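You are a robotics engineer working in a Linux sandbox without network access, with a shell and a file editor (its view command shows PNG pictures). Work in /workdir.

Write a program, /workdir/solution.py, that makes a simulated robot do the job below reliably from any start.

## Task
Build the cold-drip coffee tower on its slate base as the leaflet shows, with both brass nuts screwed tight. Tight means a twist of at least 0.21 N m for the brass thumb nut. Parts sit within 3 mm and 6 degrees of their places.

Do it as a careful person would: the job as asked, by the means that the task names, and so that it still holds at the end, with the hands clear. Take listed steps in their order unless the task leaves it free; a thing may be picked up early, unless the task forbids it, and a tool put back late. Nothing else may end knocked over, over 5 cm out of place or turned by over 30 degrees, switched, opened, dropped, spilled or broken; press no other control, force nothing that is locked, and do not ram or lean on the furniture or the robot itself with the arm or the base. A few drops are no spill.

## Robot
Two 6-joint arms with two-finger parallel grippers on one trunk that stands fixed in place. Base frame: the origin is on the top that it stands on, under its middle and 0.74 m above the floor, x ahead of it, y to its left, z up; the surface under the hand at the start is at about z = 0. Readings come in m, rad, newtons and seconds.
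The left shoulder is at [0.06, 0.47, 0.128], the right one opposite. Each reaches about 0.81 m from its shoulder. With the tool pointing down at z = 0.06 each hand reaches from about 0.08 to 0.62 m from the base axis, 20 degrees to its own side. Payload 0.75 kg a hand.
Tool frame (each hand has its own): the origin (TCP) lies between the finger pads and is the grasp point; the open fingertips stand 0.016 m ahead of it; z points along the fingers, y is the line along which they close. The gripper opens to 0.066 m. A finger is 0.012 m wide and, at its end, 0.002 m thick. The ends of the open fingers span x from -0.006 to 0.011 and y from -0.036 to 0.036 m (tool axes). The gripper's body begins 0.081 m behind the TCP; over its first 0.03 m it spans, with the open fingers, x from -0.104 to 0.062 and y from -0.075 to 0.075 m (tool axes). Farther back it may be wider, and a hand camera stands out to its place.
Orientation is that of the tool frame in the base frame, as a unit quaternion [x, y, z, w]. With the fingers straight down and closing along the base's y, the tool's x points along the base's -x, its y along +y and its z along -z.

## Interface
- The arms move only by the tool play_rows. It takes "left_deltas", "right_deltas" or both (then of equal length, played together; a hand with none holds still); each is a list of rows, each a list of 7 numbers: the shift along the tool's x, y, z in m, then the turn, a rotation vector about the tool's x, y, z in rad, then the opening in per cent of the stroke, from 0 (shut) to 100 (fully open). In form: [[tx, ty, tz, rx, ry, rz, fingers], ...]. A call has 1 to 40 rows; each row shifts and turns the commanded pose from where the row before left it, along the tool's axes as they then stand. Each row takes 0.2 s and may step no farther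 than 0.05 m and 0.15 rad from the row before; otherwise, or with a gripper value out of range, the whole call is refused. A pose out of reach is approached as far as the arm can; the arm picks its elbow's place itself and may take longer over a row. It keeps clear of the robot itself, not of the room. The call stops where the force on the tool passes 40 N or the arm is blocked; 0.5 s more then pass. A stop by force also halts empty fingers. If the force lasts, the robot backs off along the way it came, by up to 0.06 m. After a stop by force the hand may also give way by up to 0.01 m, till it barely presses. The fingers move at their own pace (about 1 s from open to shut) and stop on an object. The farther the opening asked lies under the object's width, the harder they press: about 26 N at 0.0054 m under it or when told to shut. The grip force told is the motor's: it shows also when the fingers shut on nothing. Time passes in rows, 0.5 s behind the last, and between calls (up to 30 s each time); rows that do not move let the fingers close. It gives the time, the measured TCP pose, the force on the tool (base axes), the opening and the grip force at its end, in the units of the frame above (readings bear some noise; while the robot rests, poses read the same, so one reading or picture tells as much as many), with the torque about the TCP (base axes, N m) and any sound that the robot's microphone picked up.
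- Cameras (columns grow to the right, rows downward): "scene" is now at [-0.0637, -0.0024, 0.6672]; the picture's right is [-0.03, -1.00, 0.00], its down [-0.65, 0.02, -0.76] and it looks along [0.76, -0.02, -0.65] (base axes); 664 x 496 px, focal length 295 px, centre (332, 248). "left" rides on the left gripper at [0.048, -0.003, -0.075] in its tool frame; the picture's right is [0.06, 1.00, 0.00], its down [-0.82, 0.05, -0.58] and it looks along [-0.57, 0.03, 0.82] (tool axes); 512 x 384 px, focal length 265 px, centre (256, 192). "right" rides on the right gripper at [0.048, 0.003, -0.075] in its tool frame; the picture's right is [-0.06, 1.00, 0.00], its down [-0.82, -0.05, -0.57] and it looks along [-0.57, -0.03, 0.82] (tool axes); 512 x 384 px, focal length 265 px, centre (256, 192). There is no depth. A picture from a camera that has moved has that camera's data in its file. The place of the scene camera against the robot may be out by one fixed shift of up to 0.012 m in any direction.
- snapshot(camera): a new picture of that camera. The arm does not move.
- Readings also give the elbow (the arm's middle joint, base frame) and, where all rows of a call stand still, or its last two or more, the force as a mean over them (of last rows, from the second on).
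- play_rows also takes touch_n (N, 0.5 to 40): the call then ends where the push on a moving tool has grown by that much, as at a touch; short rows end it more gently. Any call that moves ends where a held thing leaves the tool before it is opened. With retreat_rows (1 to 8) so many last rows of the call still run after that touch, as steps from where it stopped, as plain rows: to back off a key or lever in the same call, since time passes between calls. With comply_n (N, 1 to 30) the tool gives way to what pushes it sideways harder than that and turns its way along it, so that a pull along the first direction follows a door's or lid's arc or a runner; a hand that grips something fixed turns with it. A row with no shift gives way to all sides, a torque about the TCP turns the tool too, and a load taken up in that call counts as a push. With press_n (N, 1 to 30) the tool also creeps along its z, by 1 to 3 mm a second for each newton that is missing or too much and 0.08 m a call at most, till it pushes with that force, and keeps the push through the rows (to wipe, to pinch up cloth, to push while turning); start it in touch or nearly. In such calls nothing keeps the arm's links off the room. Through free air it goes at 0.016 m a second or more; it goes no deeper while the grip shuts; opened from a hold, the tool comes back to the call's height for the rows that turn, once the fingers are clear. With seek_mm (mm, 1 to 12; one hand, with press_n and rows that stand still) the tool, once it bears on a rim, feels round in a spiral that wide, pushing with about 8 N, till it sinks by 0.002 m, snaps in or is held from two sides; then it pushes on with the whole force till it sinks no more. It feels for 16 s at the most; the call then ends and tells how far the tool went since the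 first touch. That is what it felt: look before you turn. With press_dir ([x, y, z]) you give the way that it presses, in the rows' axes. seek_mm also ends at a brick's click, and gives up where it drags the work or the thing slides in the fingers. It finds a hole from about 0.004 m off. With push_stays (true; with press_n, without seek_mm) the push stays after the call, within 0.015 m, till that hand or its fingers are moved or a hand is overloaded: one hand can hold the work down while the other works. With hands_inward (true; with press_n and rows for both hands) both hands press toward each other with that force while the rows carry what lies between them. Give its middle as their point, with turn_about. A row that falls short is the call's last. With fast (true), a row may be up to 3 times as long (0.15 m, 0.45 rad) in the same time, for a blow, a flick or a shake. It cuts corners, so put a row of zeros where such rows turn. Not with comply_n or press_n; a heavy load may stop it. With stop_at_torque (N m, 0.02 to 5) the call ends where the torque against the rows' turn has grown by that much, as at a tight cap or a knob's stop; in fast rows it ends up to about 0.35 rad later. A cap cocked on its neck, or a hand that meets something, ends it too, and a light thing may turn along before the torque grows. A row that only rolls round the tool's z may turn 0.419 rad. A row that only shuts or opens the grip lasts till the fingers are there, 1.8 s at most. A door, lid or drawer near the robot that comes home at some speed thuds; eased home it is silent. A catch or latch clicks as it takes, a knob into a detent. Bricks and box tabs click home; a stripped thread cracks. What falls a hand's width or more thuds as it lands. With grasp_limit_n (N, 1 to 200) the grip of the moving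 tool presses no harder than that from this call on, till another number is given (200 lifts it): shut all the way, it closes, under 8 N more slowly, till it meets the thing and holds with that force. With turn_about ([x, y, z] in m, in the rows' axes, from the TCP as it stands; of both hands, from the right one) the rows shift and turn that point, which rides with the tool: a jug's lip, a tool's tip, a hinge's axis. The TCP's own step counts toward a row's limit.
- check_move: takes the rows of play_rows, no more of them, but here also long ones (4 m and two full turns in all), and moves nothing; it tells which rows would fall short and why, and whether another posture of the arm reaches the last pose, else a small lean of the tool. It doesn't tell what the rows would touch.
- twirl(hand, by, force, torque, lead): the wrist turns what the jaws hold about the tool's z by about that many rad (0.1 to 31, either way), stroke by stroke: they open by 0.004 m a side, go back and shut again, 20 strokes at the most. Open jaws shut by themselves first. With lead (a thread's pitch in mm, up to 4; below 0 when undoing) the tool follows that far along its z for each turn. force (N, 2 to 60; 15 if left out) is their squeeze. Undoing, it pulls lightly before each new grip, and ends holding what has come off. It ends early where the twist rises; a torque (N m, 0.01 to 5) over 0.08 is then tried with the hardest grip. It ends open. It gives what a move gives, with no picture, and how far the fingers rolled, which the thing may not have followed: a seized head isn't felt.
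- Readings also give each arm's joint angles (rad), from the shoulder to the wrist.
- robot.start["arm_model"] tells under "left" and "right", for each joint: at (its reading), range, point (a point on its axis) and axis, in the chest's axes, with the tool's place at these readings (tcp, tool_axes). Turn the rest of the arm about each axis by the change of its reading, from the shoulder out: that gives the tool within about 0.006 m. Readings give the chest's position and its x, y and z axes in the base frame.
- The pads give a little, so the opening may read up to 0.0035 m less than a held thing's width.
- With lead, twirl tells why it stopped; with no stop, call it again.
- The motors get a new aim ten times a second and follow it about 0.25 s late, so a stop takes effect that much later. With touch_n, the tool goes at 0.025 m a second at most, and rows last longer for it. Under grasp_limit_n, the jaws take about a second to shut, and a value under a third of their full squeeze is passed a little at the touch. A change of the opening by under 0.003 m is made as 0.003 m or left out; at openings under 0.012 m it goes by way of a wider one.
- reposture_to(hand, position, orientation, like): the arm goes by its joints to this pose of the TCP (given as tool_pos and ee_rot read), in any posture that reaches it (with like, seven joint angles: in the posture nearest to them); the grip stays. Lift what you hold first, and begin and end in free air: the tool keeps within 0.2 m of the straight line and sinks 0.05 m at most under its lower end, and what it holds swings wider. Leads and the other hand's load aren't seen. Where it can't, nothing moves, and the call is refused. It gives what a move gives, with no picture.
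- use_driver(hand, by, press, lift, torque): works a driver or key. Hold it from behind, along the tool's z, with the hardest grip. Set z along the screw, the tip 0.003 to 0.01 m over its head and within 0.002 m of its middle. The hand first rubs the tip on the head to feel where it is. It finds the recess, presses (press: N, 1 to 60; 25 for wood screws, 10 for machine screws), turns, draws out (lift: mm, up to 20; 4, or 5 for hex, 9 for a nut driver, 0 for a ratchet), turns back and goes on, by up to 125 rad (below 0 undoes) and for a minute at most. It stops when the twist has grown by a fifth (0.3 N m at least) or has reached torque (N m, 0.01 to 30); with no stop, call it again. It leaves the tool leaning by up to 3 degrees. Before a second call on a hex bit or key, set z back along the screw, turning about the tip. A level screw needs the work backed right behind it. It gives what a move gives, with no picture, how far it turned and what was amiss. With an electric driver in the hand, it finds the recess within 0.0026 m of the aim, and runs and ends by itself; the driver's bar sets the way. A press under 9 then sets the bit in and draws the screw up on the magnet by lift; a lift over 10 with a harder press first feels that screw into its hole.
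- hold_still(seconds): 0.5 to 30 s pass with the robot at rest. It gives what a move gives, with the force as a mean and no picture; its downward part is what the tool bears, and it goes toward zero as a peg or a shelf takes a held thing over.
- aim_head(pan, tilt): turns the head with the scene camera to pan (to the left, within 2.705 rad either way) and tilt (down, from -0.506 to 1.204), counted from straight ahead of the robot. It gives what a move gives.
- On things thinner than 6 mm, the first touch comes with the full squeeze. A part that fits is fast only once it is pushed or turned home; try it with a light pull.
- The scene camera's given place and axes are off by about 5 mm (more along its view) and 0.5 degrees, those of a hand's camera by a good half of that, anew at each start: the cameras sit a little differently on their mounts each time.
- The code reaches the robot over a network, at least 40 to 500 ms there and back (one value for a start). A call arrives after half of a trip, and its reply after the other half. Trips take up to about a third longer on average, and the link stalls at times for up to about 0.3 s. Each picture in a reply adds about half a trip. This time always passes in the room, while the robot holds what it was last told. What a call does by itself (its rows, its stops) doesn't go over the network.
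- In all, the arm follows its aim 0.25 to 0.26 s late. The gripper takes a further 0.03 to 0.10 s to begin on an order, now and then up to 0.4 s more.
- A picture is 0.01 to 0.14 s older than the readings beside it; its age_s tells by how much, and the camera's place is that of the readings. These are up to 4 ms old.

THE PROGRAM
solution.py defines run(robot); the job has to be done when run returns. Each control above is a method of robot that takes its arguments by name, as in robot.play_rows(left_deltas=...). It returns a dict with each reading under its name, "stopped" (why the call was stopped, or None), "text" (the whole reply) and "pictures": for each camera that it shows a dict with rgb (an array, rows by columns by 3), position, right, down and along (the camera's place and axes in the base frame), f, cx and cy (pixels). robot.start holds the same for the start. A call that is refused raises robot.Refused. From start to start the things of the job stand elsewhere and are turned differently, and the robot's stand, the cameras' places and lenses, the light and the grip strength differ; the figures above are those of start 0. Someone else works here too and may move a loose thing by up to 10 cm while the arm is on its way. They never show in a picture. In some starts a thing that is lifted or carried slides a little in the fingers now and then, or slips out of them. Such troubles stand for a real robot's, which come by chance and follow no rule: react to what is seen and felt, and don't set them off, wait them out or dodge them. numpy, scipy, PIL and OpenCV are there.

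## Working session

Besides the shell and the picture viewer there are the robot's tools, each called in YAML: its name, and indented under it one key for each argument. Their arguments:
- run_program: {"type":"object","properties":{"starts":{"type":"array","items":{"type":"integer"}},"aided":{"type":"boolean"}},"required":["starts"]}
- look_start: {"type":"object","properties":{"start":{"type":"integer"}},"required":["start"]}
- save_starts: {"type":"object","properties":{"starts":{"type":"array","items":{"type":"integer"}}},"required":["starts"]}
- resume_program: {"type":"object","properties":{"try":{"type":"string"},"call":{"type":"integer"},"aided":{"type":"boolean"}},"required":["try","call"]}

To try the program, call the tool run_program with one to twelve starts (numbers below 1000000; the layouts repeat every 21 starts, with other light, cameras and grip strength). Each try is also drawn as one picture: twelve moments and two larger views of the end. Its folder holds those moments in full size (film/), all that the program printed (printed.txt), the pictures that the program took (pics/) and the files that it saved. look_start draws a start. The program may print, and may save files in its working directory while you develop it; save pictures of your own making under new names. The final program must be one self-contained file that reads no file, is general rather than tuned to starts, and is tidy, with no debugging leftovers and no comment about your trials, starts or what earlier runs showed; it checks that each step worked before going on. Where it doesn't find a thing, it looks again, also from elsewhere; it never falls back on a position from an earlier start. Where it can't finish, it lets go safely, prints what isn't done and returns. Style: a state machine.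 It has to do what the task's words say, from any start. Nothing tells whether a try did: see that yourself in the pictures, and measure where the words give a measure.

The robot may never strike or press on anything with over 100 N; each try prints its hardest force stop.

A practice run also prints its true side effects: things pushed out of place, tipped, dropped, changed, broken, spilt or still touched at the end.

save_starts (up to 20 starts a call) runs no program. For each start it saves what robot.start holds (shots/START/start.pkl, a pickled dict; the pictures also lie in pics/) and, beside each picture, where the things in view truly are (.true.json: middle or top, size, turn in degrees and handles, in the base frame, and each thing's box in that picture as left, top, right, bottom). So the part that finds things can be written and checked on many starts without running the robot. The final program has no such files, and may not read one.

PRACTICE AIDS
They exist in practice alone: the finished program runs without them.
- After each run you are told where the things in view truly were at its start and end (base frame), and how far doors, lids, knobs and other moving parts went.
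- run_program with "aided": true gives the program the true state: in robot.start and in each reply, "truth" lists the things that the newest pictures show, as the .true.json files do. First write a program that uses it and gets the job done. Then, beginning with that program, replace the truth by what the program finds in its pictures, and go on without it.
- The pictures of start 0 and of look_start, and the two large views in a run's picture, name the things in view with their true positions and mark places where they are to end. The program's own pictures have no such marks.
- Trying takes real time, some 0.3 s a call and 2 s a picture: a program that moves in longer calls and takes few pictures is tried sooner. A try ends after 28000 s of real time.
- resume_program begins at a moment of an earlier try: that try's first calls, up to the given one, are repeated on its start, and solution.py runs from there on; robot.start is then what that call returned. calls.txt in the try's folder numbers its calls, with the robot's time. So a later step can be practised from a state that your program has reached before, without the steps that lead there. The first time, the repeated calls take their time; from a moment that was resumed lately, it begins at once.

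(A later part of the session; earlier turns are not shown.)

```bash
cd /workdir && cat src/70_machine* src/60_skills*
```

```text
# ---------------------------------------------------------------- the state machine

State = enum.Enum("State", "DECIDE SURVEY SEARCH SITE HAUL PLAN TAKE PUT SET_DOWN SCREW ACCEPT RECOVER FINISH END")


class Job:
    """Each state is a method that returns the next state. A setback leads to RECOVER, too many of them to the finish."""
    PATIENCE = 14

    def __init__(self, robot):
        self.robot, self.shop = robot, Workshop(robot)
        self.siting = self.leg = self.way = None
        self.sited = False
        self.tries, self.shunned, self.flaws = 0, [], []

    def run(self):
        state = State.DECIDE
        while state is not State.END and self.tries < 2 * self.PATIENCE:
            try:
                state = getattr(self, state.name.lower())()
            except (Setback, self.robot.Refused) as setback:
                print(f"{state.name}: {setback}")
                self.tries += 1
                state = State.RECOVER
        undone = [f"the {step.kind.name} is not in place" for step in STEPS[len(self.shop.built):]] + self.flaws
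        print("Not done: " + "; ".join(undone) if undone else "The tower is built.")

    @property
    def seat(self):
        return Seat(self.shop.base, STEPS[len(self.shop.built)], self.shop.built)

    @property
    def carrier(self):
        return next((arm for arm in self.shop.arms if arm.load), None)

    def planner(self, part):
        return Planner(self.shop.arms, part, self.shop.things, self.shunned)

    def decide(self):
        if self.tries > self.PATIENCE or len(self.shop.built) == len(STEPS):
            return State.SET_DOWN if self.carrier else State.FINISH
        if not self.shop.base:
            return State.SURVEY
        if self.shop.lost:
            return State.SEARCH
        if self.carrier:
            return State.PUT
        return State.PLAN if self.sited else State.SITE

    def survey(self):
        views = self.shop.survey()
        self.shop.spot(views, False)
        self.shop.spot(views, True)
        for kind in self.shop.missing():
            self.shop.hunt(kind)
        return State.DECIDE

    def search(self):
        if self.shop.base in self.shop.lost:
            self.shop.recover_base()
            self.sited = bool(self.shop.built)
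        else:
            part, self.siting = self.shop.lost[0], None
            self.shop.recover_part(part)
            self.shop.hunt(part.kind)
        return State.DECIDE

    def site(self):
        """Weighs whether to haul the base to a better site. Its +x end is taken to be the one ahead or to the left."""
        shop, base = self.shop, self.shop.base
        base.local = frame(base.pose[:3, 3], rot_z(45 * DEG + wrap(base.yaw - 45 * DEG, np.pi)))
        self.siting = self.siting or Siting(shop.arms, shop.besides(base))
        self.leg = self.tries < self.PATIENCE - 3 and self.siting.next_leg(base.pose, 0.5 + 0.25 * self.tries)
        if self.leg:
            return State.HAUL
        self.sited, self.siting, self.tries = True, None, 0
        return State.DECIDE

    def haul(self):
        self.tries += 1
        self.shop.drag(*self.leg)
        return State.DECIDE

    def plan(self):
        """Checks whether the next part is in its seat, and if not, how to bring it there."""
        seat = self.seat
        parts = self.shop.loose(seat.kind)
        for part in parts:
            if seat.has(part, (0, seat.thread)):
                self.way = Way(part=part, place=seat)
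                return State.SCREW if seat.thread else State.ACCEPT
        if not parts:
            self.shop.hunt(seat.kind)
            self.tries += self.PATIENCE // 2
            return State.DECIDE
        ways = [self.planner(part).transfer(part, seat) for part in parts]
        if min(way.cost for way in ways) > 8:
            ways += [self.planner(part).relay(seat) for part in parts]
        ways = [way for way in ways if way.taking] or self.clearing_ways(parts[0])
        if not ways:
            raise Setback(f"there is no way to bring the {seat.kind.name}")
        self.way = min(ways, key=lambda way: way.cost)
        self.tries += 1
        return State.TAKE

    def clearing_ways(self, part):
        """A way to move the nearest neighbour that can be moved away from a part, if there is one."""
        shop = self.shop
        near = [thing for thing in shop.besides(part, *shop.built)
                if thing.kind.sink and norm(thing.centre - part.centre) < 0.12]
        for thing in sorted(near, key=lambda thing: clearance(thing, [part])):
            step = next(step for step in reversed(STEPS) if step.kind is thing.kind)
            way = self.planner(thing).relay(Place(thing.kind, shop.base.pose @ step.local, thing.kind.sink), 0.12)
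            if way.taking:
                return [way]
        return []

    def take(self):
        self.shunned.append(self.way.taking.pose)
        self.way.source = Place(self.way.part.kind, self.way.part.pose, 8 * MM)
        self.shop.take(self.way.part, self.way.taking)
        self.shunned.pop()
        self.way.puts = 0
        return State.PUT

    def put(self):
        arm, place = self.carrier, self.way.place
        hold = self.shop.hold_of(arm, self.way.taking.hold.slack)
        putting = cheapest(self.planner(arm.load).puttings(arm, hold, place), extra=lambda visit: visit.swinging(arm.angles))
        self.way.puts += 1
        if not putting or self.way.puts > 3:
            return State.SET_DOWN
        self.shunned.append(putting.pose)
        part = self.shop.put(place, putting)
        self.shunned.pop()
        if isinstance(place, Seat) and part in self.shop.things and not place.has(part):
            self.shop.lose(part)
        return State.DECIDE

    def set_down(self):
        """Puts the load down on the table."""
        arm = self.carrier
        planner, hold = self.planner(arm.load), self.shop.hold_of(arm, Hold.slack)
        options = [(rest, cost, cheapest(planner.puttings(arm, hold, rest)))
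                   for cost, rest in (*planner.rests(), (3.0, self.way.source))]
        options = [(-cost - putting.cost, (rest, putting)) for rest, cost, putting in options if putting]
        if not options:
            raise Setback(f"there is no room to set the {arm.load.kind.name} down")
        _, (rest, putting) = best(options)[0]
        self.shunned.append(putting.pose)
        self.shop.put(rest, putting)
        return State.DECIDE

    def screw(self):
        nut, seat = self.way.part, self.way.place
        tight = Spanner(self.shop, nut, seat).screw_home()
        if not seat.has(nut, (seat.thread, seat.thread)):
            raise Setback("the nut is stuck short of the shelf")
        if not tight:
            self.flaws.append(f"the jaws slipped on a nut before it bore {TIGHT} N m")
        return State.ACCEPT

    def accept(self):
        self.shop.built.append(self.way.part)
        self.shop.steady()
        self.tries, self.shunned = 0, []
        print(f"The {self.way.part.kind.name} is in place.")
        return State.DECIDE

    def recover(self):
        for arm in self.shop.arms:
            self.shop.make_safe(arm)
        return State.DECIDE

    def finish(self):
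        for arm in self.shop.arms:
            self.shop.park(arm)
        return State.END


def run(robot):
    Job(robot).run()
# ---------------------------------------------------------------- handling things

class Workshop(Bench):
    """Takes, puts and drags."""
    UNWATCHED = 1  # so many tries at putting a part go without the other hand looking on

    def approach(self, thing, visit):
        """Brings the open jaws round a thing, looking twice on the way."""
        arm, local = visit.arm, inverse(thing.pose) @ visit.pose
        self.travel(arm, backed(visit.pose))
        view = arm.view()
        self.scene.loosen(thing, thing.kind.doubt(1.5))
        self.register(arm, view, thing)
        self.audit(view, thing.centre)
        self.fit(view, [thing], slide=12, reaches=(8, 4, 2))
        arm.glide(backed(thing.pose @ local, 30 * MM))
        self.fit(arm.view(), [thing])
        arm.opening = visit.hold.opening
        for back, within in ((14 * MM, 1.5 * MM), (0, 0.8 * MM)):
            arm.glide(backed(thing.pose @ local, back), 5 * MM)
            arm.settle(backed(thing.pose @ local, back), within=within)

    @staticmethod
    def shut(arm, thing, hold):
        arm.grip(0)
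        if not -5 * MM < arm.width - hold.width < 2 * MM:
            raise Setback(f"the jaws missed the {thing.kind.name}")

    def take(self, part, taking):
        arm = taking.arm
        self.approach(part, taking)
        self.shut(arm, part, taking.hold)
        held = inverse(arm.pose) @ part.pose
        held[1, 3] -= carry(held, (inverse(held) @ frame(PAD))[:3, 3] * part.kind.spine)[1]
        arm.load = part
        self.lay_in_hand(arm, arm.pose @ held)
        arm.glide(shifted(arm.pose, UP * LIFT), 6 * MM)
        self.check_load(arm)

    def lay_in_hand(self, arm, pose):
        """Takes the load to lie at about this pose, give or take what the pads allow."""
        self.scene.put(arm.grasp, arm.tool, arm.pose @ frame(PAD), spread((1.2, 0.5, 1.2), (1.5, 3.5, 1)))
        self.scene.put(arm.load, arm.grasp, pose, spread(0, 0))

    def check_load(self, arm, lookout=None):
        """Looks how the load lies and where the hand is, also through a lookout's camera. Returns the hand's view."""
        view = arm.view()
        self.fit_load(arm, view)
        self.register(arm, view)
        if lookout:
            side_view = lookout.view()
            self.jostle()
            self.register(lookout, side_view)
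            self.fit_load(arm, side_view)
        return view

    def fit_load(self, arm, view):
        """Takes the load to lie about as it did, unless it fits clearly better as slipped."""
        part, before, outcomes = arm.load, self.scene.memory(), []
        for handicap, passes, pose in ((0, 1, arm.pose @ frame(PAD) @ part.local), (0.11, 2, self.slipped(arm, view))):
            self.scene.recall(before)
            for _ in range(passes):
                self.lay_in_hand(arm, pose)
                trace = self.fit(view, [part], reaches=(12, 7, 4, 2))[part]
                pose = part.pose
            outcomes.append((support([trace]) - handicap, self.scene.memory()))
        self.scene.recall(best(outcomes)[0][1])

    def slipped(self, arm, view):
        """The load's pose after the slide and the pivot between the pads that lay it best on the view's edges."""
        part, slides = arm.load, np.arange(-16, 17, 2) * MM
        poses = [arm.pose @ frame(PAD, rot_y(pivot * DEG)) @ frame(-PAD) @ inverse(arm.pose) @ part.pose
                 for pivot in range(-64, 65, 4)]
        search = Search([self.frozen(view)], self.besides(part))
        return best(search.tries(part.kind, poses, lattice(slides, [0], slides) @ arm.pose[:3, :3].T))[0][1].pose

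    @staticmethod
    def hold_of(arm, slack):
        return Hold(inverse(arm.load.pose) @ arm.pose, arm.width + 1 * MM, slack=slack)

    @staticmethod
    def seating(arm, place, near):
        """The tool pose, close to a given one, that has the load at its place."""
        held, pose = inverse(arm.pose) @ arm.load.pose, place.pose
        axes = (inverse(pose) @ near @ held)[:3, :3]
        spin = np.arctan2(axes[1, 0] - axes[0, 1], axes[0, 0] + axes[1, 1])
        if not place.kind.round:
            spin -= wrap(spin, 2 * np.pi / place.kind.folds)
        return pose @ frame(axes=rot_z(spin)) @ inverse(held)

    def put(self, place, putting):
        """Brings the load over a place, lets it down there, feeling round if it sticks, and leaves it."""
        arm, height, lookout = putting.arm, place.sink + 4 * MM, None
        hover = UP * (place.sink + HOVER)
        self.travel(arm, backed(shifted(putting.pose, hover)))
        self.audit(self.check_load(arm), place.centre)
        if norm(step_between(putting.pose, self.seating(arm, place, putting.pose)) / spread(8, 9)) > 1:
            raise Setback(f"the {place.kind.name} has shifted in the hand")
        arm.glide(shifted(self.seating(arm, place, putting.pose), hover))
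        for attempt in range(8):
            if attempt == self.UNWATCHED:
                lookout = self.post_lookout(arm, place.pose[:3, 3] + hover)
            self.check_load(arm, lookout)
            aside = compass(2.4 * attempt) * 0.6 * MM * np.sqrt(max(0, attempt - 1))
            goal = shifted(self.seating(arm, place, putting.pose), aside)
            left = self.lower(arm, goal, height, place.sink)
            self.jostle()
            if left < min(place.sink / 2, 5 * MM):
                return self.leave(arm, place, putting.hold)
            height = min(left + 5 * MM, place.sink + 4 * MM)
            arm.glide(shifted(goal, UP * height), 3 * MM)
        arm.glide(shifted(goal, hover), 4 * MM)
        raise Setback(f"the {place.kind.name} does not go down")

    @staticmethod
    def lower(arm, goal, height, sink):
        """Lets the load down from a height over a tool pose till it rests, and returns the height that is left."""
        tip = carry(inverse(arm.pose) @ arm.load.pose, UP * arm.load.solid.corners[:, 2].min())
        arm.settle(shifted(goal, UP * height), tip, 0.9 * MM)
        left = wanted = -arm.miss(goal, tip)[2]
        stalls = 0
        while stalls < 1 + (left > 1.5 * MM) and left > -3 * MM:
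            wanted = min(wanted, left + 2 * MM) - (10 if 12 * MM < left < sink - 28 * MM else 5) * MM
            wanted = max(wanted, left - 10 * MM)
            arm.nudge(shifted(goal, UP * wanted), tip, free=False)
            before, left = left, -arm.miss(goal, tip)[2]
            stalls = 2 if arm.press > 13 else (stalls + 1) * (before - left < 1 * MM)
            if before - left > 3 * MM:
                arm.learn()
        return left

    def jostle(self):
        """Allows for the tower having been nudged."""
        self.scene.loosen(self.base, self.base.kind.doubt(1))

    def leave(self, arm, place, hold):
        """Lets go of the load, backs off and looks how it has come to rest."""
        part, arm.load = arm.load, None
        self.scene.put(part, place.parent, place.pose, part.kind.doubt(2))
        self.release(arm, hold.opening)
        view = arm.view()
        self.register(arm, view, part)
        if self.fit(view, [part])[part].support < 0.45:
            self.lose(part)
        return part

    def release(self, arm, opening):
        arm.grip(opening)
        self.withdraw(arm, -arm.pose[:3, 2])

    @staticmethod
    def withdraw(arm, direction):
        """Goes straight out of close quarters, as far as the arm reaches."""
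        for distance in np.linspace(LOOK_BACK, 10 * MM, 7):
            path = arm.straight(arm.pose, shifted(arm.pose, direction * distance), 6 * MM)
            if path:
                return arm.follow(path)

    def drag(self, visit, course):
        """Sets the shut fingertips into a socket and draws the base along by it. It is then to be found anew."""
        arm, start = visit.arm, self.base.pose
        self.approach(self.base, visit)
        course = carry(self.base.pose @ inverse(start), course)
        self.lose(self.base)
        arm.nudge(shifted(arm.pose, -UP * 8 * MM), TIP, free=False)
        for _ in range(2):
            arm.shove(UP * 0, 9)
        self.tow(arm, course)
        arm.relax()
        self.withdraw(arm, UP)

    @staticmethod
    def tow(arm, course):
        """Takes the fingertips along a course. Where the waist is too weak, they work in and out, and the base creeps."""
        floor, side = carry(arm.pose, TIP)[2], 1
        for _ in range(len(course) + 12):
            tip = carry(arm.pose, TIP)
            ahead = (course - tip) * (1, 1, 0)
            nearest = np.linalg.norm(ahead, axis=1).argmin()
            if nearest == len(course) - 1 or norm(ahead[nearest]) > 22 * MM or abs(tip[2] - floor) > 3.3 * MM:
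                return
            outward = unit((tip - SHOULDERS[arm.side]) * (1, 1, 0))
            way = unit(ahead[min(nearest + 3, len(course) - 1)])
            if abs(arm.aim[0] - arm.angles[0]) > 0.8 * arm.WAIST_LEAD:
                side = -side if -side * ahead[nearest] @ outward > 4 * MM else side
                way += outward * (side - way @ outward)
            else:
                side = 1 if way @ outward > 0 else -1
            arm.shove(way * min(norm(ahead[-1]) + 5 * MM, 15 * MM), 7 + 2 * max(0, tip[2] - floor) / MM)

    def make_safe(self, arm):
        """After a setback: finds out whether a load is still there, and takes the hand out of close quarters."""
        part, arm.load = arm.load, None
        arm.grip(0 if part or arm.width < EMPTY else max(arm.opening, arm.width + 10 * MM))
        if part and arm.width < EMPTY:
            self.lose(part)
        else:
            arm.load = part
        if self.room(arm).gaps(arm.angles).min() < 10 * MM:
            self.withdraw(arm, UP if arm.load else -arm.pose[:3, 2])


class Spanner:
    """A hand that turns a nut on its post stroke by stroke, leaning round it."""

    def __init__(self, shop, nut, seat):
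        self.shop, self.nut, self.seat = shop, nut, seat
        self.span, self.visit = best_stroke(shop.arms, seat.pose[:3, 3] - UP * seat.thread / 2, shop.besides(nut))
        if self.span < 17 * DEG:
            raise Setback("there is no room to turn the nut")
        self.arm, self.strokes = self.visit.arm, 0
        self.offset = frame(UP * seat.thread / 2 - seat.centre) @ self.visit.pose

    def pose_at(self, angle):
        return frame(self.nut.centre, rot_z(-angle)) @ self.offset

    def follow_thread(self, angle):
        """Takes the nut to sit on its post, as much lower as that turn brings it."""
        depth = np.clip((self.seat.centre - self.nut.centre)[2] + NUT_PITCH * angle / (2 * np.pi), -MM, self.seat.thread)
        self.shop.scene.put(self.nut, self.shop.base, shifted(self.seat.pose, -UP * depth), spread((0.2, 0.2, 0.5), 0))

    def look(self):
        view = self.arm.view()
        self.shop.jostle()
        self.shop.register(self.arm, view)
        self.shop.fit(view, [self.nut])

    def swing(self, angle, step, drop=0.0, **options):
        """Swings the hand round the nut to an angle, and tells whether it got there."""
        now = self.span / 2 + wrap(heading(self.offset[:, 1]) - heading(self.arm.pose[:, 1]) - self.span / 2)
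        angles = np.linspace(now, angle, int(abs(angle - now) / step) + 2)[1:]
        return self.arm.trace([shifted(self.pose_at(a), -UP * drop) for a in angles], **options)

    def take_hold(self, angle):
        self.arm.grip(self.visit.hold.opening)
        self.swing(angle, 8 * DEG)
        self.arm.learn()
        if self.strokes % 4 == 0:
            self.look()
        self.strokes += 1
        self.arm.settle(self.pose_at(angle), PAD, 1.1 * MM)
        self.shop.shut(self.arm, self.nut, self.visit.hold)

    def run_down(self):
        """One long stroke, which ends where the nut resists. Tells whether it ran free."""
        self.take_hold(0)
        free = self.swing(self.span, 6 * DEG, 2 * MM, stop_at_torque=0.06)
        self.follow_thread(self.span * free)
        return free

    def tighten(self):
        """One short, slow stroke, till the jaws slip round the nut. Tells whether the nut bore the full twist."""
        self.take_hold(self.span - 16 * DEG)
        bore = not self.swing(self.span, 1 * DEG, stop_at_torque=TIGHT + 0.02)
        if bore:
            self.swing(self.span, 1 * DEG, stop_at_torque=0.35)
        return bore

    def screw_home(self):
        """Runs the nut down, tightens it and tells whether it is tight."""
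        self.shop.approach(self.nut, self.visit)
        self.follow_thread(0)
        borne = []
        while len(borne) < (9 if sum(borne) > 2 else 15):
            if self.strokes * self.span > 2 * np.pi * 1.7 * self.seat.thread / NUT_PITCH and not borne:
                raise Setback("the nut turns without getting tight")
            borne = [] if self.run_down() else borne + [self.tighten() for _ in range(3)]
        self.shop.release(self.arm, self.visit.hold.opening)
        self.look()
        return sum(borne) > 1
```

```bash
cd /workdir && cat src/50_bench* src/40_arm*
```

```text
# ---------------------------------------------------------------- the bench: what stands where, and looking

def polar(side, bearing, radius, height, lean, roll):
    """A tool pose given from a shoulder, angles in degrees."""
    point = SHOULDERS[side] * (1, 1, 0) + compass(bearing * DEG) * radius + UP * height
    return frame(point, tool_axes(bearing * DEG, lean * DEG, roll * DEG))


PARKED = {"left": (40, 0.3, 0.32, 0, 0), "right": (-40, 0.3, 0.32, 0, 0)}
SURVEY = {"left": [(-25, 0.5, 0.29, 40, 160), (-40, 0.56, 0.29, 55, 160), (-10, 0.26, 0.29, 55, 160),
                   (10, 0.34, 0.29, 10, 90), (10, 0.26, 0.29, 10, 90), (-10, 0.26, 0.29, -10, 0)],
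          "right": [(25, 0.46, 0.29, 40, -160), (0, 0.42, 0.29, 10, -90), (-10, 0.26, 0.29, 10, -90),
                    (30, 0.34, 0.31, 0, 0)]}
REGIONS = [(0.5, 0.25), (0.55, 0), (0.5, -0.3), (0.4, 0.45), (0.25, 0.3), (0.35, 0), (0.25, -0.35)]


class Bench:
    """The robot and the things: those whose places are known, those built into the tower and those lost from sight."""

    def __init__(self, robot):
        self.robot, self.scene = robot, Scene()
        self.arms = [Arm(robot, side, self.scene) for side in SHOULDERS]
        self.things, self.built, self.lost = [], [], []
        self.losses = Counter()
        self.head = self.base = None

    def add(self, thing, doubt):
        self.things.append(self.scene.add(thing, doubt))

    def lose(self, thing):
        self.scene.put(thing, None, thing.pose, spread(0, 0))
        self.things.remove(thing)
        self.lost.append(thing)
        self.losses[thing.kind] += 1

    def besides(self, *some):
        return [thing for thing in self.things if thing not in some]

    def loose(self, kind):
        return [thing for thing in self.besides(*self.built) if thing.kind is kind]

    def missing(self):
        return list((Counter(step.kind for step in STEPS) - Counter(thing.kind for thing in self.things)).elements())

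    def landmarks(self):
        return [thing for thing in self.besides(*(arm.load for arm in self.arms))
                if thing in self.built or not thing.kind.round and thing.kind.name != "leaflet"]

    def other(self, arm):
        return self.arms[arm is self.arms[0]]

    def room(self, arm):
        load = arm.load and (arm.load.solid, inverse(arm.pose) @ arm.load.pose)
        return Room(arm, self.besides(arm.load) + self.other(arm).limbs(), max(arm.width, arm.opening), load)

    def move(self, arm, pose):
        goal = arm.solve(pose)
        route = goal is not None and self.room(arm).route(goal)
        if not route:
            raise Setback(f"there is no free way for the {arm.side} arm")
        arm.follow(route)

    def park(self, arm):
        pose = polar(arm.side, *PARKED[arm.side])
        if norm(step_between(arm.pose, pose)[:3]) > 50 * MM:
            self.move(arm, pose)

    def travel(self, arm, pose):
        """Parks the other arm and brings this one to a pose, its jaws open unless it has a load."""
        self.park(self.other(arm))
        arm.opening = 0 if arm.load else FULL_OPEN
        self.move(arm, pose)

    def limbs_in(self, view):
        return [limb for arm in self.arms for limb in arm.limbs() if limb is not view.camera.parent]

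    def fit(self, view, bodies, **options):
        others = [body for body in self.things + self.limbs_in(view) if body not in bodies]
        return {body: trace for (_, body), trace in self.scene.fit([view], bodies, others, **options).items()}

    def fit_widely(self, view, bodies, guesses, **options):
        """Fits from several guesses, keeps the best fit and returns its support."""
        before, outcomes = self.scene.memory(), []
        for guess in range(guesses):
            self.scene.recall(before)
            traces = self.fit(view, bodies, guess=guess, reaches=(12, 7, 4, 2), **options).values()
            outcomes.append((support(traces), self.scene.memory()))
        share, memory = best(outcomes)[0]
        self.scene.recall(memory)
        return share

    def steady(self):
        """Lets each built part lie anywhere within its play again, whatever earlier pictures made of it."""
        for part, step in zip(self.built, STEPS):
            self.scene.put(part, self.base, self.base.pose @ step.home, step.play)

    def register(self, arm, view, unsure=None):
        """Ties the hand's place to the landmarks, but for one that may have moved. If they misfit, all is doubted."""
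        marks = [thing for thing in self.landmarks() if thing is not unsure]
        self.steady()
        self.fit(view, list(arm.fingers.values()))
        before = self.scene.memory()
        traces = self.fit(view, marks).values()
        if any(trace.length > 150 and trace.support < 0.45 for trace in traces):
            plain = self.scene.memory()
            self.scene.recall(before)
            arm.unsettle(3)
            for mark in set(marks) - set(self.built):
                self.scene.loosen(mark, mark.kind.doubt(3))
            if self.fit_widely(view, marks, 5, slide=16) < support(traces) + 0.06:
                self.scene.recall(plain)

    def frozen(self, view):
        """A copy of the view with its camera and the arms fixed where they stand now."""
        limbs, view = self.limbs_in(view), copy(view)
        view.camera = Body(None, view.camera.pose)
        view.screens = [(limb.solid, inverse(view.camera.pose) @ limb.pose) for limb in limbs]
        return view

    def audit(self, view, spot):
        """Gives up for lost what should show plainly near a spot and does not."""
        view = self.frozen(view)
        for thing in self.besides(*self.built, *(arm.load for arm in self.arms)):
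            if not (thing.kind.sink or thing is self.base) or norm(thing.centre - spot) > thing.solid.radius + 0.11:
                continue
            search = Search([view], self.besides(thing))
            skin = carry(thing.pose, thing.solid.skin(6 * MM))
            upper = skin[skin[:, 2] > thing.centre[2]]
            plain = len(search.sights(view, upper)[0]) > 0.6 * len(upper)
            if plain and search.judged(thing)[0] < 0.25 / (1 + self.losses[thing.kind] / 2):
                self.lose(thing)
        if self.lost:
            raise Setback(f"the {self.lost[0].kind.name} is not where it was")

    def overview(self):
        if not self.head:
            self.robot.aim_head(pan=0.12, tilt=0.85)
        picture = self.robot.snapshot(camera="scene")["pictures"]["scene"]
        self.head = self.head or self.scene.add(Body(None, camera_pose(picture)), spread(12, 0.6))
        return View(picture, self.head)

    def survey(self):
        """Finds the big things from the head, calibrates the arms on them and returns the views."""
        self.things = [Search([self.overview()], []).sweep(KINDS["leaflet"])[1]]
        for arm in self.arms:
            self.park(arm)
            self.scene.loosen(arm.shoulder, spread((12, 12, 0), 0))
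        self.things, view = [], self.overview()
        for name in GROUNDS:
            share, thing = Search([view], self.things).sweep(KINDS[name])
            self.add(thing, spread((6, 6, 0), (0, 0, 1.5)) * (name != "base"))
        leaflet, base = self.things[:2]
        self.scene.fit([view], self.things)
        views = [self.calibrate(arm, count, leaflet) for arm in self.arms for count in range(len(SURVEY[arm.side]))]
        view.camera, self.base = Body(None, self.head.pose), base
        return [view, *views]

    def calibrate(self, arm, count, leaflet):
        self.travel(arm, polar(arm.side, *SURVEY[arm.side][count]))
        view = arm.view()
        if count:
            arm.unsettle(2 / count ** 2)
            self.register(arm, view)
        else:
            self.fit(view, list(arm.fingers.values()), slide=20, reaches=(10, 6, 4, 2))
            self.fit_widely(view, self.landmarks(), 9, slide=45, rolls=range(-12, 13, 2))
        self.fit(view, [leaflet])
        return self.frozen(view)

    def vantage(self, rooms, point, distance, dullness):
        """The visit in one of these rooms that sees a point best. Dullness rates the direction from there to the camera."""
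        around = [thing for thing in self.things if not thing.covers(point)]
        around += [limb for arm in self.arms if arm.load for limb in arm.limbs()]

        def drawback(visit):
            eye = carry(visit.pose, visit.arm.camera.local[:3, 3])
            hidden = not len(unhidden(point[None] - eye, [(body.solid, shifted(body.pose, -eye)) for body in around]))
            return dullness(unit(eye - point)) + 5 * hidden + stride(visit.arm.angles, visit.path[0])

        return cheapest([visit for room in rooms for visit in viewpoints(room, point, distance)], extra=drawback)

    def look_at(self, point, distance, count):
        """Views of a point from that many sides."""
        rooms = [Room(arm, self.things + self.lost, FULL_OPEN) for arm in self.arms if not arm.load]
        views = []

        def dullness(side):
            alike = sum(np.exp(-(angle_between(side, view.camera.pose[:3, 3] - point) / 0.7) ** 2) for view in views)
            return 4 * (angle_between(side, UP) - 40 * DEG) ** 2 + 4 * alike

        for _ in range(count):
            visit = self.vantage(rooms, point, distance, dullness)
            if visit:
                self.travel(visit.arm, visit.pose)
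                view = visit.arm.view()
                self.register(visit.arm, view)
                views.append(self.frozen(view))
        return views

    def post_lookout(self, arm, point):
        """Brings the other hand to where it sees this one's load from the side, and returns its arm if it gets there."""
        lookout, across = self.other(arm), arm.pose[:3, 1]
        room = self.room(lookout)
        room.margins += 20 * MM
        visit = self.vantage([room], point, 0.24, lambda side: 8 * (1 - abs(side @ across)) + 6 * (side[2] - 0.35) ** 2)
        route = visit and self.room(lookout).route(visit.path[0])
        if not route:
            return None
        lookout.follow(route)
        return lookout

    def spot(self, views, thorough):
        """Adds the missing parts that show in these views, the doubtful and the toppled ones after a closer look."""
        for merit, thing in best(Search(views, self.things).parts(self.missing(), thorough), len(STEPS)):
            toppled = thing.kind.round and thing.pose[2, 2] < 0.95
            if Search.FAINT < merit and (merit < Search.SURE or toppled):
                close = Search(self.look_at(thing.centre, 0.24, 2), self.things)
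                merit, thing = close.examine(thing.kind, thing.centre, thing.yaw, thorough)
            if merit > Search.LIKELY:
                self.add(thing, thing.kind.doubt(2))

    def recover_base(self):
        for arm in self.arms:
            self.park(arm)
        _, found = Search([self.frozen(self.overview())], self.besides(*self.built)).sweep(self.base.kind)
        yaw = self.base.yaw + wrap(found.yaw - self.base.yaw, np.pi)
        self.scene.put(self.base, None, frame(found.pose[:3, 3], rot_z(yaw)), self.base.kind.doubt(4))
        self.lost.remove(self.base)
        self.things.append(self.base)
        self.look_at(self.base.centre, 0.35, 2)

    def recover_part(self, part):
        """Looks for a lost part where it was, and on the table round there."""
        views = self.look_at(part.centre, 0.27, 3)
        self.lost.remove(part)
        merit, found = Search(views, self.things).near(part)
        if merit > Search.LIKELY:
            self.add(found, part.kind.doubt(1.5))
        elif part.centre[2] > 0.08:
            views += self.look_at(part.centre * (1, 1, 0.1), 0.35, 3)
        self.spot(views + [self.frozen(self.overview())], False)

    def hunt(self, kind):
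        """Looks over the table, region by region, till no part of a kind is missing."""
        for x, y in REGIONS:
            if kind in self.missing():
                views = self.look_at(np.array([x, y, 0.02]), 0.35, 3) + [self.frozen(self.overview())]
                self.spot(views, False)
                self.spot(views, True)


# ---------------------------------------------------------------- one arm

class Setback(Exception):
    """A step did not go as planned."""


def camera_pose(picture):
    left, _, right = np.linalg.svd(np.column_stack([picture["right"], picture["down"], picture["along"]]))
    return frame(picture["position"], left @ right)


class Arm:
    """Moves one hand in true coordinates. The scene learns how these differ from the readings.

    Friction leaves each joint short of its aim, so the aim leads by that much in the way the joint moves.
    Every row also trembles a little, which eases the friction: many short rows land best.
    """
    DRAG = np.array([2.5, 14.0, 8.0, 3.5, 3.5, 3.5]) / 1000
    TREMBLE = spread(0.5, 0.12)
    EASE = np.array([4.0, 0.6, 4.0, 8.0, 8.0, 8.0]) / 1000
    STIFFNESS = np.array([50, 265, 200, 60, 100, 8])
    WAIST_LEAD = 0.105  # with much more, the arm counts as blocked

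    def __init__(self, robot, side, scene):
        self.robot, self.side, self.scene = robot, side, scene
        self.shoulder = scene.add(Body(None, frame(SHOULDERS[side])), spread(5, (0.4, 0.4, 0)))
        self.joints = scene.add(Linkage(self.shoulder), np.array([1.0, 0.6, 0.6, 3.5, 2.5, 3.5]) * DEG)
        self.tool = scene.add(Body(self.joints, solid=GRIPPER), spread(0, 0))
        self.fingers = {side: Body(self.tool, solid=solid) for side, solid in FINGERS.items()}
        self.read(robot.start)
        mount = inverse(self.pose) @ camera_pose(robot.start["pictures"][side])
        self.camera = scene.add(Body(self.tool, mount), spread(2.5, 0.25))
        self.grasp = scene.add(Body(self.tool, frame(PAD)), spread(0, 0))
        self.load = None
        self.aim = self.goal = self.angles
        self.aim_doubt = 2.0
        self.opening = FULL_OPEN

    def read(self, reply):
        self.reply = reply
        angles = np.delete(reply[self.side + "_joint angles"], 2) * JOINT_SIGNS[self.side]
        frames = link_frames(angles)
        point = frames[-1][:3, 3]
        gearing = jacobian(frames, point)[:3]
        miss = reply[self.side + "_tool_pos"] - SHOULDERS[self.side] - point
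        self.joints.angles = angles + gearing.T @ np.linalg.solve(gearing @ gearing.T + 0.01 * np.eye(3), miss)
        self.width = reply[self.side + "_gripper_width"]
        self.press, self.twist = reply[self.side + "_force"][2], reply[self.side + "_wrist_torque"][2]
        for side, body in self.fingers.items():
            body.local = frame((0, side * self.width / 2, 0))

    @property
    def angles(self):
        return self.joints.angles

    @property
    def pose(self):
        return self.tool.pose

    def limbs(self):
        return [self.tool, *self.fingers.values(), Body(None, self.joints.frames(self.angles)[2], FOREARM_HULL)]

    def solve(self, pose, spare=-JOINT_RESERVE):
        """The joint readings that go with a true tool pose, or None without that much room to the limits."""
        angles = joint_angles(inverse(self.shoulder.local) @ pose @ inverse(self.tool.local))
        if angles is None:
            return None
        angles = angles - self.joints.local
        return angles if (angles > JOINT_LOW + spare).all() and (angles < JOINT_HIGH - spare).all() else None

    def straight(self, start, end, step):
        """Joint readings along a straight line, without its start; None where it leaves the arm's reach."""
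        change = step_between(start, end)
        count = max(1, int(np.ceil(max(norm(change[:3]), 0.2 * norm(change[3:])) / step)))
        path = [self.solve(nudged(start, change * (k + 1) / count)) for k in range(count)]
        return None if any(angles is None for angles in path) else path

    def play(self, rows, **options):
        """Plays rows and tells whether they all ran."""
        for first in range(0, len(rows), 40):
            self.read(self.robot.play_rows(**{self.side + "_deltas": rows[first:first + 40]}, **options))
            if self.reply["stopped"] or "out of reach" in self.reply["text"]:
                return False
        return True

    def rows_between(self, start, end):
        before, after = link_frames(start)[-1], link_frames(end)[-1]
        change = inverse(before) @ after
        shift, spin = change[:3, 3], turn_vector(change[:3, :3])
        if norm(shift) > 0.048 or norm(spin) > 0.145:
            middle = (start + end) / 2
            return self.rows_between(start, middle) + self.rows_between(middle, end)
        return [[*map(float, shift), *map(float, spin), float(100 * self.opening / FULL_OPEN)]]

    def command(self, aims, **options):
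        """Takes the aim through these joint angles and lets the arm come to rest. False tells of a stop on torque."""
        aims = [self.aim, *aims, aims[-1]]
        done = self.play([row for pair in zip(aims, aims[1:]) for row in self.rows_between(*pair)], **options)
        self.aim = aims[-1] if done else self.angles
        if self.load and self.width < EMPTY:
            raise Setback(f"the {self.load.kind.name} has slipped out of the hand")
        if not done and "torque" not in str(self.reply["stopped"]):
            raise Setback(f"the {self.side} arm fell short: {self.reply['stopped'] or 'out of reach'}")
        return done

    def lead(self, angles, change):
        frames = link_frames(angles)
        tremble = np.linalg.norm(np.linalg.pinv(jacobian(frames, frames[-1][:3, 3])) * self.TREMBLE, axis=1)
        return np.sign(change) * np.maximum(0, self.DRAG - 0.42 * tremble * np.log1p(tremble / (np.abs(change) + 1e-9)))

    def follow(self, path, free=True, **options):
        """Goes through joint readings, a row each, and slows down at the end."""
        path = [self.angles, *path]
        while stride(path[-2], path[-1]) > 3 * MM:
            path.insert(-1, (path[-2] + path[-1]) / 2)
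        self.goal = path[-1]
        self.aim_doubt = min(2.0, self.aim_doubt + 0.1 + stride(self.angles, self.goal) / (70 * MM))
        done = self.command([end + self.lead(end, end - start) for start, end in zip(path, path[1:])], **options)
        if done and free:
            self.learn()
        return done

    def learn(self):
        """Puts a share of the last move's miss down to the aim lying elsewhere than thought."""
        self.aim_doubt /= 1 + self.aim_doubt
        self.aim = self.aim + self.aim_doubt * (self.angles - self.goal)

    def line(self, pose, step):
        path = self.straight(self.pose, pose, step)
        if path is None:
            raise Setback("a straight move leaves the arm's reach")
        return path

    def glide(self, pose, step=8 * MM):
        self.follow(self.line(pose, step))

    def trace(self, poses, **options):
        """Takes the tool through these poses while it works on something."""
        path = [self.solve(pose) for pose in poses]
        if any(angles is None for angles in path):
            raise Setback("a path leaves the arm's reach")
        return self.follow(path, free=False, **options)

    def shove(self, shift, press):
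        """Moves on by a shift with the push that the arm has built up, and bears down more nearly with that force."""
        lift = jacobian(self.joints.frames(self.angles), self.pose[:3, 3])[2] * (self.press - press) / self.STIFFNESS
        aims = self.line(shifted(self.pose, shift), 3 * MM) + (self.aim - self.angles + 0.5 * lift)
        aims[:, 0] = np.clip(aims[:, 0], self.angles[0] - self.WAIST_LEAD, self.angles[0] + self.WAIST_LEAD)
        self.command(list(aims))

    def relax(self):
        """Takes any push off the arm."""
        if (np.abs(self.aim - self.angles) > np.maximum(self.DRAG, 0.008))[:3].any():
            self.command(list(np.linspace(self.aim, self.angles, 2 + int(stride(self.aim, self.angles) / (20 * MM)))[1:]))

    def miss(self, pose, tip):
        """The step that would bring a point in the tool's frame to where it lies with the tool at that pose."""
        return step_between(self.pose @ frame(tip), pose @ frame(tip))

    def nudge(self, pose, tip, free=True):
        """One small move toward a pose. It spares the shoulder, which has most friction."""
        gearing = jacobian(self.joints.frames(self.angles), carry(self.pose, tip))
        eased = gearing.T * np.square(self.EASE)[:, None]
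        change = eased @ np.linalg.solve(gearing @ eased + np.diag(spread(0.1, 0.15) ** 2), self.miss(pose, tip))
        self.follow(np.linspace(self.angles, self.angles + change, 9)[1:], free)

    def settle(self, pose, tip=(0, 0, 0), within=0.7 * MM):
        for _ in range(5):
            miss = self.miss(pose, tip)
            if norm(miss[:2]) < within and abs(miss[2]) < within + 0.6 * MM and norm(miss[3:]) < 1.2 * DEG:
                break
            self.nudge(pose, tip)

    def grip(self, opening):
        self.relax()
        self.opening = min(opening, FULL_OPEN)
        self.command([self.aim] * 2)

    def unsettle(self, mm):
        """Doubts the calibration by about that many millimetres more."""
        self.scene.loosen(self.shoulder, spread(mm, 0.1 * mm))
        self.scene.loosen(self.joints, np.full(6, 0.13 * mm * DEG))

    def view(self):
        """A new picture. The hand's small stray from its calibration is unknown again."""
        reply = self.robot.snapshot(camera=self.side)
        self.scene.put(self.tool, self.joints, self.joints.pose, spread(0.35, 0.08))
        self.unsettle(0.1)
        return View(reply["pictures"][self.side], self.camera)
```

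```bash
cd /workdir && export OMP_NUM_THREADS=1; cat puts.py; python3 puts.py 34; cat full.py; cat harness.py
```

```text
import re,glob,sys
# attempts per put, with lean/roll
for f in sorted(glob.glob('runs/%03d_*/log.txt'%int(sys.argv[1]))):
    out=[];cur=None
    for l in open(f):
        if '=====' in l:
            m=re.search(r'===== (\w+) (.*) pic (\d+)',l)
            if cur and cur[2]: out.append('%s%s:%d'%(cur[0][:4],cur[2],int(m[3])-cur[1]-2))
            cur=[m[2],int(m[3]),''] if m[1]=='PUT' else None
        if 'PUTTING' in l and cur: m=re.search(r'l *(-?\d+) r(\d)',l); cur[2]=m[1]+'ba'[int(m[2])]
    print(f.split('/')[1][9:],' '.join(out))
23 post75a:2 post66a:15 post70a:6 cara53a:1 funn50a:2 wide19b:2 beak60b:2 siev24a:2 siev9a:2 spre60b:2 narr9b:2 nut75a:2 nut22a:2 nut14a:2 drip48b:1 drip74a:2 glob77b:2 stop33a:2 stop40a:2
25 post66a:15 post70a:15 post75a:2 post57a:6 cara41a:2 funn61b:4 wide35b:2 beak42a:2 siev50a:2 spre40a:2 narr34b:2 nut38a:2 nut40a:2 drip15a:1 drip50a:2 glob50a:2 stop49a:2
27 post65a:4 post65a:6 cara49a:2 funn56b:2 funn56a:2 wide44b:2 beak50a:2 siev51a:2 spre40a:2 narr44b:2 nut37a:2 nut39a:-1 nut50b:2 drip41a:2 glob50a:2 stop49a:2
28 post66a:6 post74a:4 cara49a:2 funn56b:2 wide44b:2 beak50a:2 siev42a:2 spre33a:2 narr54b:2 nut47b:2 nut26b:2 drip48a:2 glob50a:2 stop48a:4
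29 post66a:15 post66a:15 post68a:15 post61b:15 post60b:15 post68b:15 post74a:2 post67a:4 cara50a:2 funn62b:2 wide31b:2 beak62a:2 siev42a:2 spre48a:2 narr34b:2 nut50a:2 nut42a:2 drip50a:2 glob57a:2 stop57b:2
43 post65a:2 post74a:4 cara31a:2 funn56b:2 funn41b:2 wide29b:2 beak43a:2 siev41a:2 spre40a:2 narr25b:2 nut32a:2 nut42a:2 drip41a:2 glob50a:2 stop49a:2
45 post65a:4 post74a:15 post66a:4 cara41a:2 funn64b:4 wide31b:2 beak45a:2 siev50a:2 spre33a:2 narr34b:2 nut43a:2 nut34a:2 drip51a:2 glob74a:2 stop48a:2
56 post66a:4 post74a:6 cara49a:2 funn56b:2 wide36b:2 beak50a:2 siev41a:2 spre44a:2 narr44b:2 nut56b:2 nut31a:2 drip74b:2 glob50a:2 stop48a:2
60 post65a:12 post74a:15 post57a:2 cara49a:2 funn62b:2 funn61a:2 wide36b:4 beak49a:2 siev51a:2 spre43a:2 narr34a:2 nut50a:2 nut49a:2 nut44a:1 nut63a:2 drip46b:1 drip62a:2 glob61a:2 stop57b:2
import sys; sys.path.insert(0,'/workdir')
from harness import *
@guarded
def run(robot):
    hooks(7); Workshop.UNWATCHED=0; j=Job(robot); H.bench=j.shop; watch(); j.run()
# development harness: logs calls, fits and truth
import sys,os,time,traceback,gzip
import sol
from aid import *
np.set_printoptions(precision=1,suppress=True,linewidth=200)
class H: end=time.time()+7500; f=None; n=0; truth=[]; tag=''; calls=0; t=0; bench=None; last=None
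def log(*a):
    if H.f is None: H.f=open('log.txt','w')
    print('%4d'%H.calls,*a,file=H.f,flush=True)
class Spy:
    def __init__(s,rb): s.rb=rb; s.start=rb.start; s.Refused=rb.Refused; s.rec=[]; H.truth=rb.start.get('truth') or []
    def __getattr__(s,name):
        def call(**k):
            if time.time()>H.end: raise Abort
            r=getattr(s.rb,name)(**k); H.calls+=1; H.t=r.get('time_s',H.t)
            if r.get('truth') and r.get('pictures'): H.truth=r['truth']; watch()
            if r.get('pictures'): H.n+=1
            s.rec.append((name,k,{**r,'pictures':{c:{**p,'rgb':None} for c,p in (r.get('pictures') or {}).items()}}))
            ex=[l for l in r['text'].split('\n') if not l.startswith(('left_','right_','time','chest','head','left joints','right joints','truth','taken','stops so'))]
            if ex and name!='snapshot': log('  !',name,ex)
            return r
        return call
    def save(s): pickle.dump((s.start,s.rec),open('rec.pkl','wb'))
def things(): 
    t=H.truth; return t['things'] if isinstance(t,dict) else t
SEEN=[]
def watch():
    used=[]
    for t in sorted([t for t in things() if kind_name(t['name']) and 'centre' in t],key=lambda t:min([norm(np.subtract(t['centre'],o['centre'])) for o in SEEN if o['name']==t['name']],default=9)):
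        same=[o for o in SEEN if o['name']==t['name']]; c=[o for o in same if not any(o is u for u in used)]
        o=min(c,key=lambda o:norm(np.subtract(t['centre'],o['centre'])),default=None); d=norm(np.subtract(t['centre'],o['centre'])) if o else 9
        if d>.015 and len(same)<1+(kind_name(t['name']) in('nut','post')): o=dict(t); o['c0']=t['centre'],t.get('tilt'); SEEN.append(o); d=0
        if o is None: continue
        used.append(o); o.update(t)
        held=H.bench and any(a.load and a.load.kind.name==kind_name(t['name']) for a in H.bench.arms)
        if norm(np.subtract(t['centre'],o['c0'][0]))>.004 or abs(t.get('tilt',0)-(o['c0'][1] or 0))>6:
            if not held: log('  TRUTH MOVED',t['name'],o['c0'],'->',t['centre'],t.get('tilt'))
            o['c0']=t['centre'],t.get('tilt')
def gauge():
    b=H.bench; T=[]
    for n in ('frame board','glassware board'):
        T+=[(np.array(o['centre'][:2]),t.pose[:2,3]) for o in SEEN if kind_name(o['name'])==n for t in b.things if t.kind.name==n]
    if len(T)<2: return np.eye(4)
    a=heading(T[1][0]-T[0][0])-heading(T[1][1]-T[0][1]); R=rot_z(a); return frame(np.r_[(T[0][0]+T[1][0])/2,0]-R@np.r_[(T[0][1]+T[1][1])/2,0],R)
def truth_of(b):
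    c=[t for t in SEEN if kind_name(t['name'])==b.kind.name]
    return min(c,key=lambda t:norm(t['centre']-b.centre)) if c else None
def say(b):
    t=truth_of(b); tilt=angle_between(b.pose[:3,2],UP)/DEG
    return '%s tilt %.1f'%(b.kind.name,tilt)+(' err %s ttilt %s'%((carry(gauge(),b.centre)-t['centre'])*1e3,t['tilt']) if t else ' at %s'%(b.centre*1e3))
def overlay(view,traces):
    if not hasattr(view,'m'): view.m=np.ascontiguousarray((255*(view.rgb/255.)**.7).astype(np.uint8)); view.n=H.n; cv2.putText(view.m,'%d %s'%(H.n,H.tag),(3,14),0,0.5,(255,255,0),1)
    for t in traces:
        for p,b in zip(np.round(t.pixels).astype(int),t.border):
            if 0<=p[0]<view.m.shape[1] and 0<=p[1]<view.m.shape[0]: view.m[p[1],p[0]]=(0,255,0) if b else (255,0,255)
    os.makedirs('o',exist_ok=True); cv2.imwrite('o/%03d.jpg'%view.n,view.m[...,::-1],[1,95,cv2.IMWRITE_JPEG_SAMPLING_FACTOR,0x111111])
def wrap_(cls,name,after=None,before=None):
    f=getattr(cls,name)
    def g(s,*a,**k):
        if before: before(s,*a,**k)
        r=f(s,*a,**k)
        if after: after(s,r,*a,**k)
        return r
    setattr(cls,name,g)
def after_fit(s,r,view,bodies,**k):
    arm=next((a for a in s.arms if a.load),s.arms[0])
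    overlay(view,r.values()); main=[b for b in bodies if hasattr(b,'kind') and (len(bodies)<3 or b.kind.name=='base') and r[b].length>20]
    ln=sum(t.length for t in r.values())
    log('fit',H.n,'sup %.2f len %d'%(sum(t.length*t.support for t in r.values())/(ln+1e-9),ln),*['| %.2f %s'%(r[b].support,say(b)) for b in main], *(['grasp'+' SIDE'*(view.camera is not arm.camera),step_between(frame(PAD),arm.grasp.local)/spread(1,1)] if bodies==[arm.load] else []))
wrap_(Bench,'fit',after_fit)
wrap_(Arm,'grip',lambda s,r,o,**k:log('grip %.1f -> %.1f force %.1f'%(o*1e3,s.width*1e3,s.reply[s.side+'_finger_force'])))
def an(s,r,pose,tip,free=True): log('   nudge' if free else '   LOWER','miss',s.miss(pose,tip)/spread(1,1),'z %.1f'%(carry(s.pose,tip)[2]*1e3),'F',np.array(s.reply[s.side+'_force']),'lead',(s.aim-s.angles)*1e3)
wrap_(Arm,'nudge',an)
wrap_(Arm,'shove',lambda s,r,*a:log('   shove tip',carry(s.pose,TIP)*1e3,'F',np.array(s.reply[s.side+'_force']),'lead',(s.aim-s.angles)[:3]*1e3))
def guarded(f):
    def run(robot):
        spy=Spy(robot)
        try: f(spy)
        except Abort: print('aborted')
        except Exception: log(traceback.format_exc()); print(traceback.format_exc()[-300:])
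        finally: spy.save()
    return run
# ---- state pickles for resume_program
def _ids(robot):
    d={'robot':robot,'GRIPPER':GRIPPER,**{'F%d'%k:v for k,v in FINGERS.items()}}
    for n,k in KINDS.items(): d['K'+n]=k; d['S'+n]=k.solid
    return d
def dump(o,name):
    ids={id(v):k for k,v in _ids(o.robot).items()}
    class P(pickle.Pickler):
        def persistent_id(s,o): return ids.get(id(o))
    os.makedirs('st',exist_ok=True); P(gzip.open('st/%s.pkl'%name,'wb',1)).dump((o,H.calls,H.n,SEEN))
def load(robot,path):
    ids=_ids(robot)
    class U(pickle.Unpickler):
        def persistent_load(s,k): return ids[k]
    o,H.calls,H.n,SEEN[:]=U(gzip.open(path,'rb')).load(); H.bench=getattr(o,'shop',o)
    return o
Visit.__getstate__=lambda s:{k:v for k,v in s.__dict__.items() if k!='stages'}
Planner.__getstate__=lambda s:{**s.__dict__,'known_takings':{}}
Place.__getstate__=lambda s:{**s.__dict__,'puttings':{}}
class Abort(Exception): pass
def hooks(limit=8,until=99):
    H.setbacks=0
    def pr(m):
        log('PRINT',m)
        if 'in place.' not in m: print('%d'%H.calls,m[:100]); H.setbacks+=1
        if H.setbacks>limit: raise Abort
    sol.print=pr
    wrap_(Arm,'view',lambda s,r:dump(H.bench,'v%d'%H.n))
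    for st in State:
        if st.name not in('END','DECIDE','ACCEPT'):
            def bf(j,n=st.name):
                k=len(j.shop.built); H.tag='%s %s'%(n,STEPS[k].kind.name if k<14 else ''); log('=====',H.tag,'pic',H.n,'t %d cpu %d'%(H.t,time.process_time())); dump(j,'j%d'%H.calls)
                if k>=until: raise Abort
                if n=='TAKE': log('WAY',say(j.way.part),j.way.taking.arm.side,'%.1f'%j.way.cost,desc(j.way.taking),type(j.way.place).__name__)
                if n=='HAUL': log('LEG',j.leg[0].arm.side,j.leg[1][0][:2]*1e3,j.leg[1][-1][:2]*1e3,'base',j.shop.base.pose[:2,3]*1e3,round(j.shop.base.yaw/DEG))
            wrap_(Job,st.name.lower(),before=bf)
    wrap_(Job,'accept',before=lambda j:log('ACCEPT',say(j.way.part),'miss',(j.way.part.centre-j.seat.centre)*1e3,'true miss',rel(j.way.part,STEPS[len(j.shop.built)])))
    wrap_(Workshop,'put',before=lambda s,p,v:log('PUTTING',desc(v)))
    wrap_(Bench,'post_lookout',lambda s,r,a,p:log('LOOKOUT',r and (unit(r.camera.pose[:3,3]-p)@a.pose[:3,1]).round(2),r and unit(r.camera.pose[:3,3]-p)[2].round(2)))
    wrap_(Search,'parts',lambda s,r,k,t:[log('found %.2f'%m,say(x),len(s.views)) for m,x in r])
    wrap_(Search,'examine',lambda s,r,k,c,y,t:len(s.views)<3 and log('examined %.2f'%r[0],say(r[1])))
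    wrap_(Search,'near',lambda s,r,p:log('near %.2f'%r[0],say(r[1])))
    wrap_(Search,'sweep',lambda s,r,k:log('sweep',k.name,'%.2f'%r[0]))
    A=[]
    wrap_(Search,'judged',lambda s,r,t:len(s.views)==1 and A.append('%s %.2f'%(t.kind.name,r[0])))
    f=Bench.audit
    def audit(s,v,p):
        A.clear()
        try: f(s,v,p)
        finally: log('audit',H.n,*A)
    Bench.audit=audit
    wrap_(Bench,'lose',before=lambda s,t:log('LOSE',say(t)))
    wrap_(Arm,'trace',lambda s,r,p,**k:k and log('   stroke',len(p),r,'Tz %.2f w %.1f'%(s.twist,s.width*1e3),'F',np.array(s.reply[s.side+'_force']),'z %.1f'%(s.pose[2,3]*1e3)))
def rel(p,step):
    t,b=truth_of(p),truth_of(H.bench.base)
    if not t or not b: return None
    y=b['yaw']*DEG; y+=np.pi*(np.cos(y-H.bench.base.yaw)<0)
    return (t['centre']-carry(frame(np.r_[b['centre'][:2],0],rot_z(y))@step.home,p.solid.centre))*1e3
def resumed(robot,*runs):
    "the Job pickled at the moment that this try was resumed from"
    import glob
    key=lambda r:np.r_[r['left_tool_pos'],r['right_tool_pos']]; c=[]
    for run in runs:
        for d in glob.glob('/workdir/runs/%03d_*'%run):
            st,rec=pickle.load(open(d+'/rec.pkl','rb')); ns=sorted(int(f[1:-4]) for f in os.listdir(d+'/st') if f[0]=='j')
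            c+=[(norm(key([r for r in [st]+[x[2] for x in rec[:n-ns[0]]] if 'left_tool_pos' in r][-1])-key(robot.start)),d+'/st/j%d.pkl'%n) for n in ns[1:]]
    d,p=min(c); j=load(robot,p); log('RESUMED',p,d); dump(j,'j%d'%H.calls)
    return j
```

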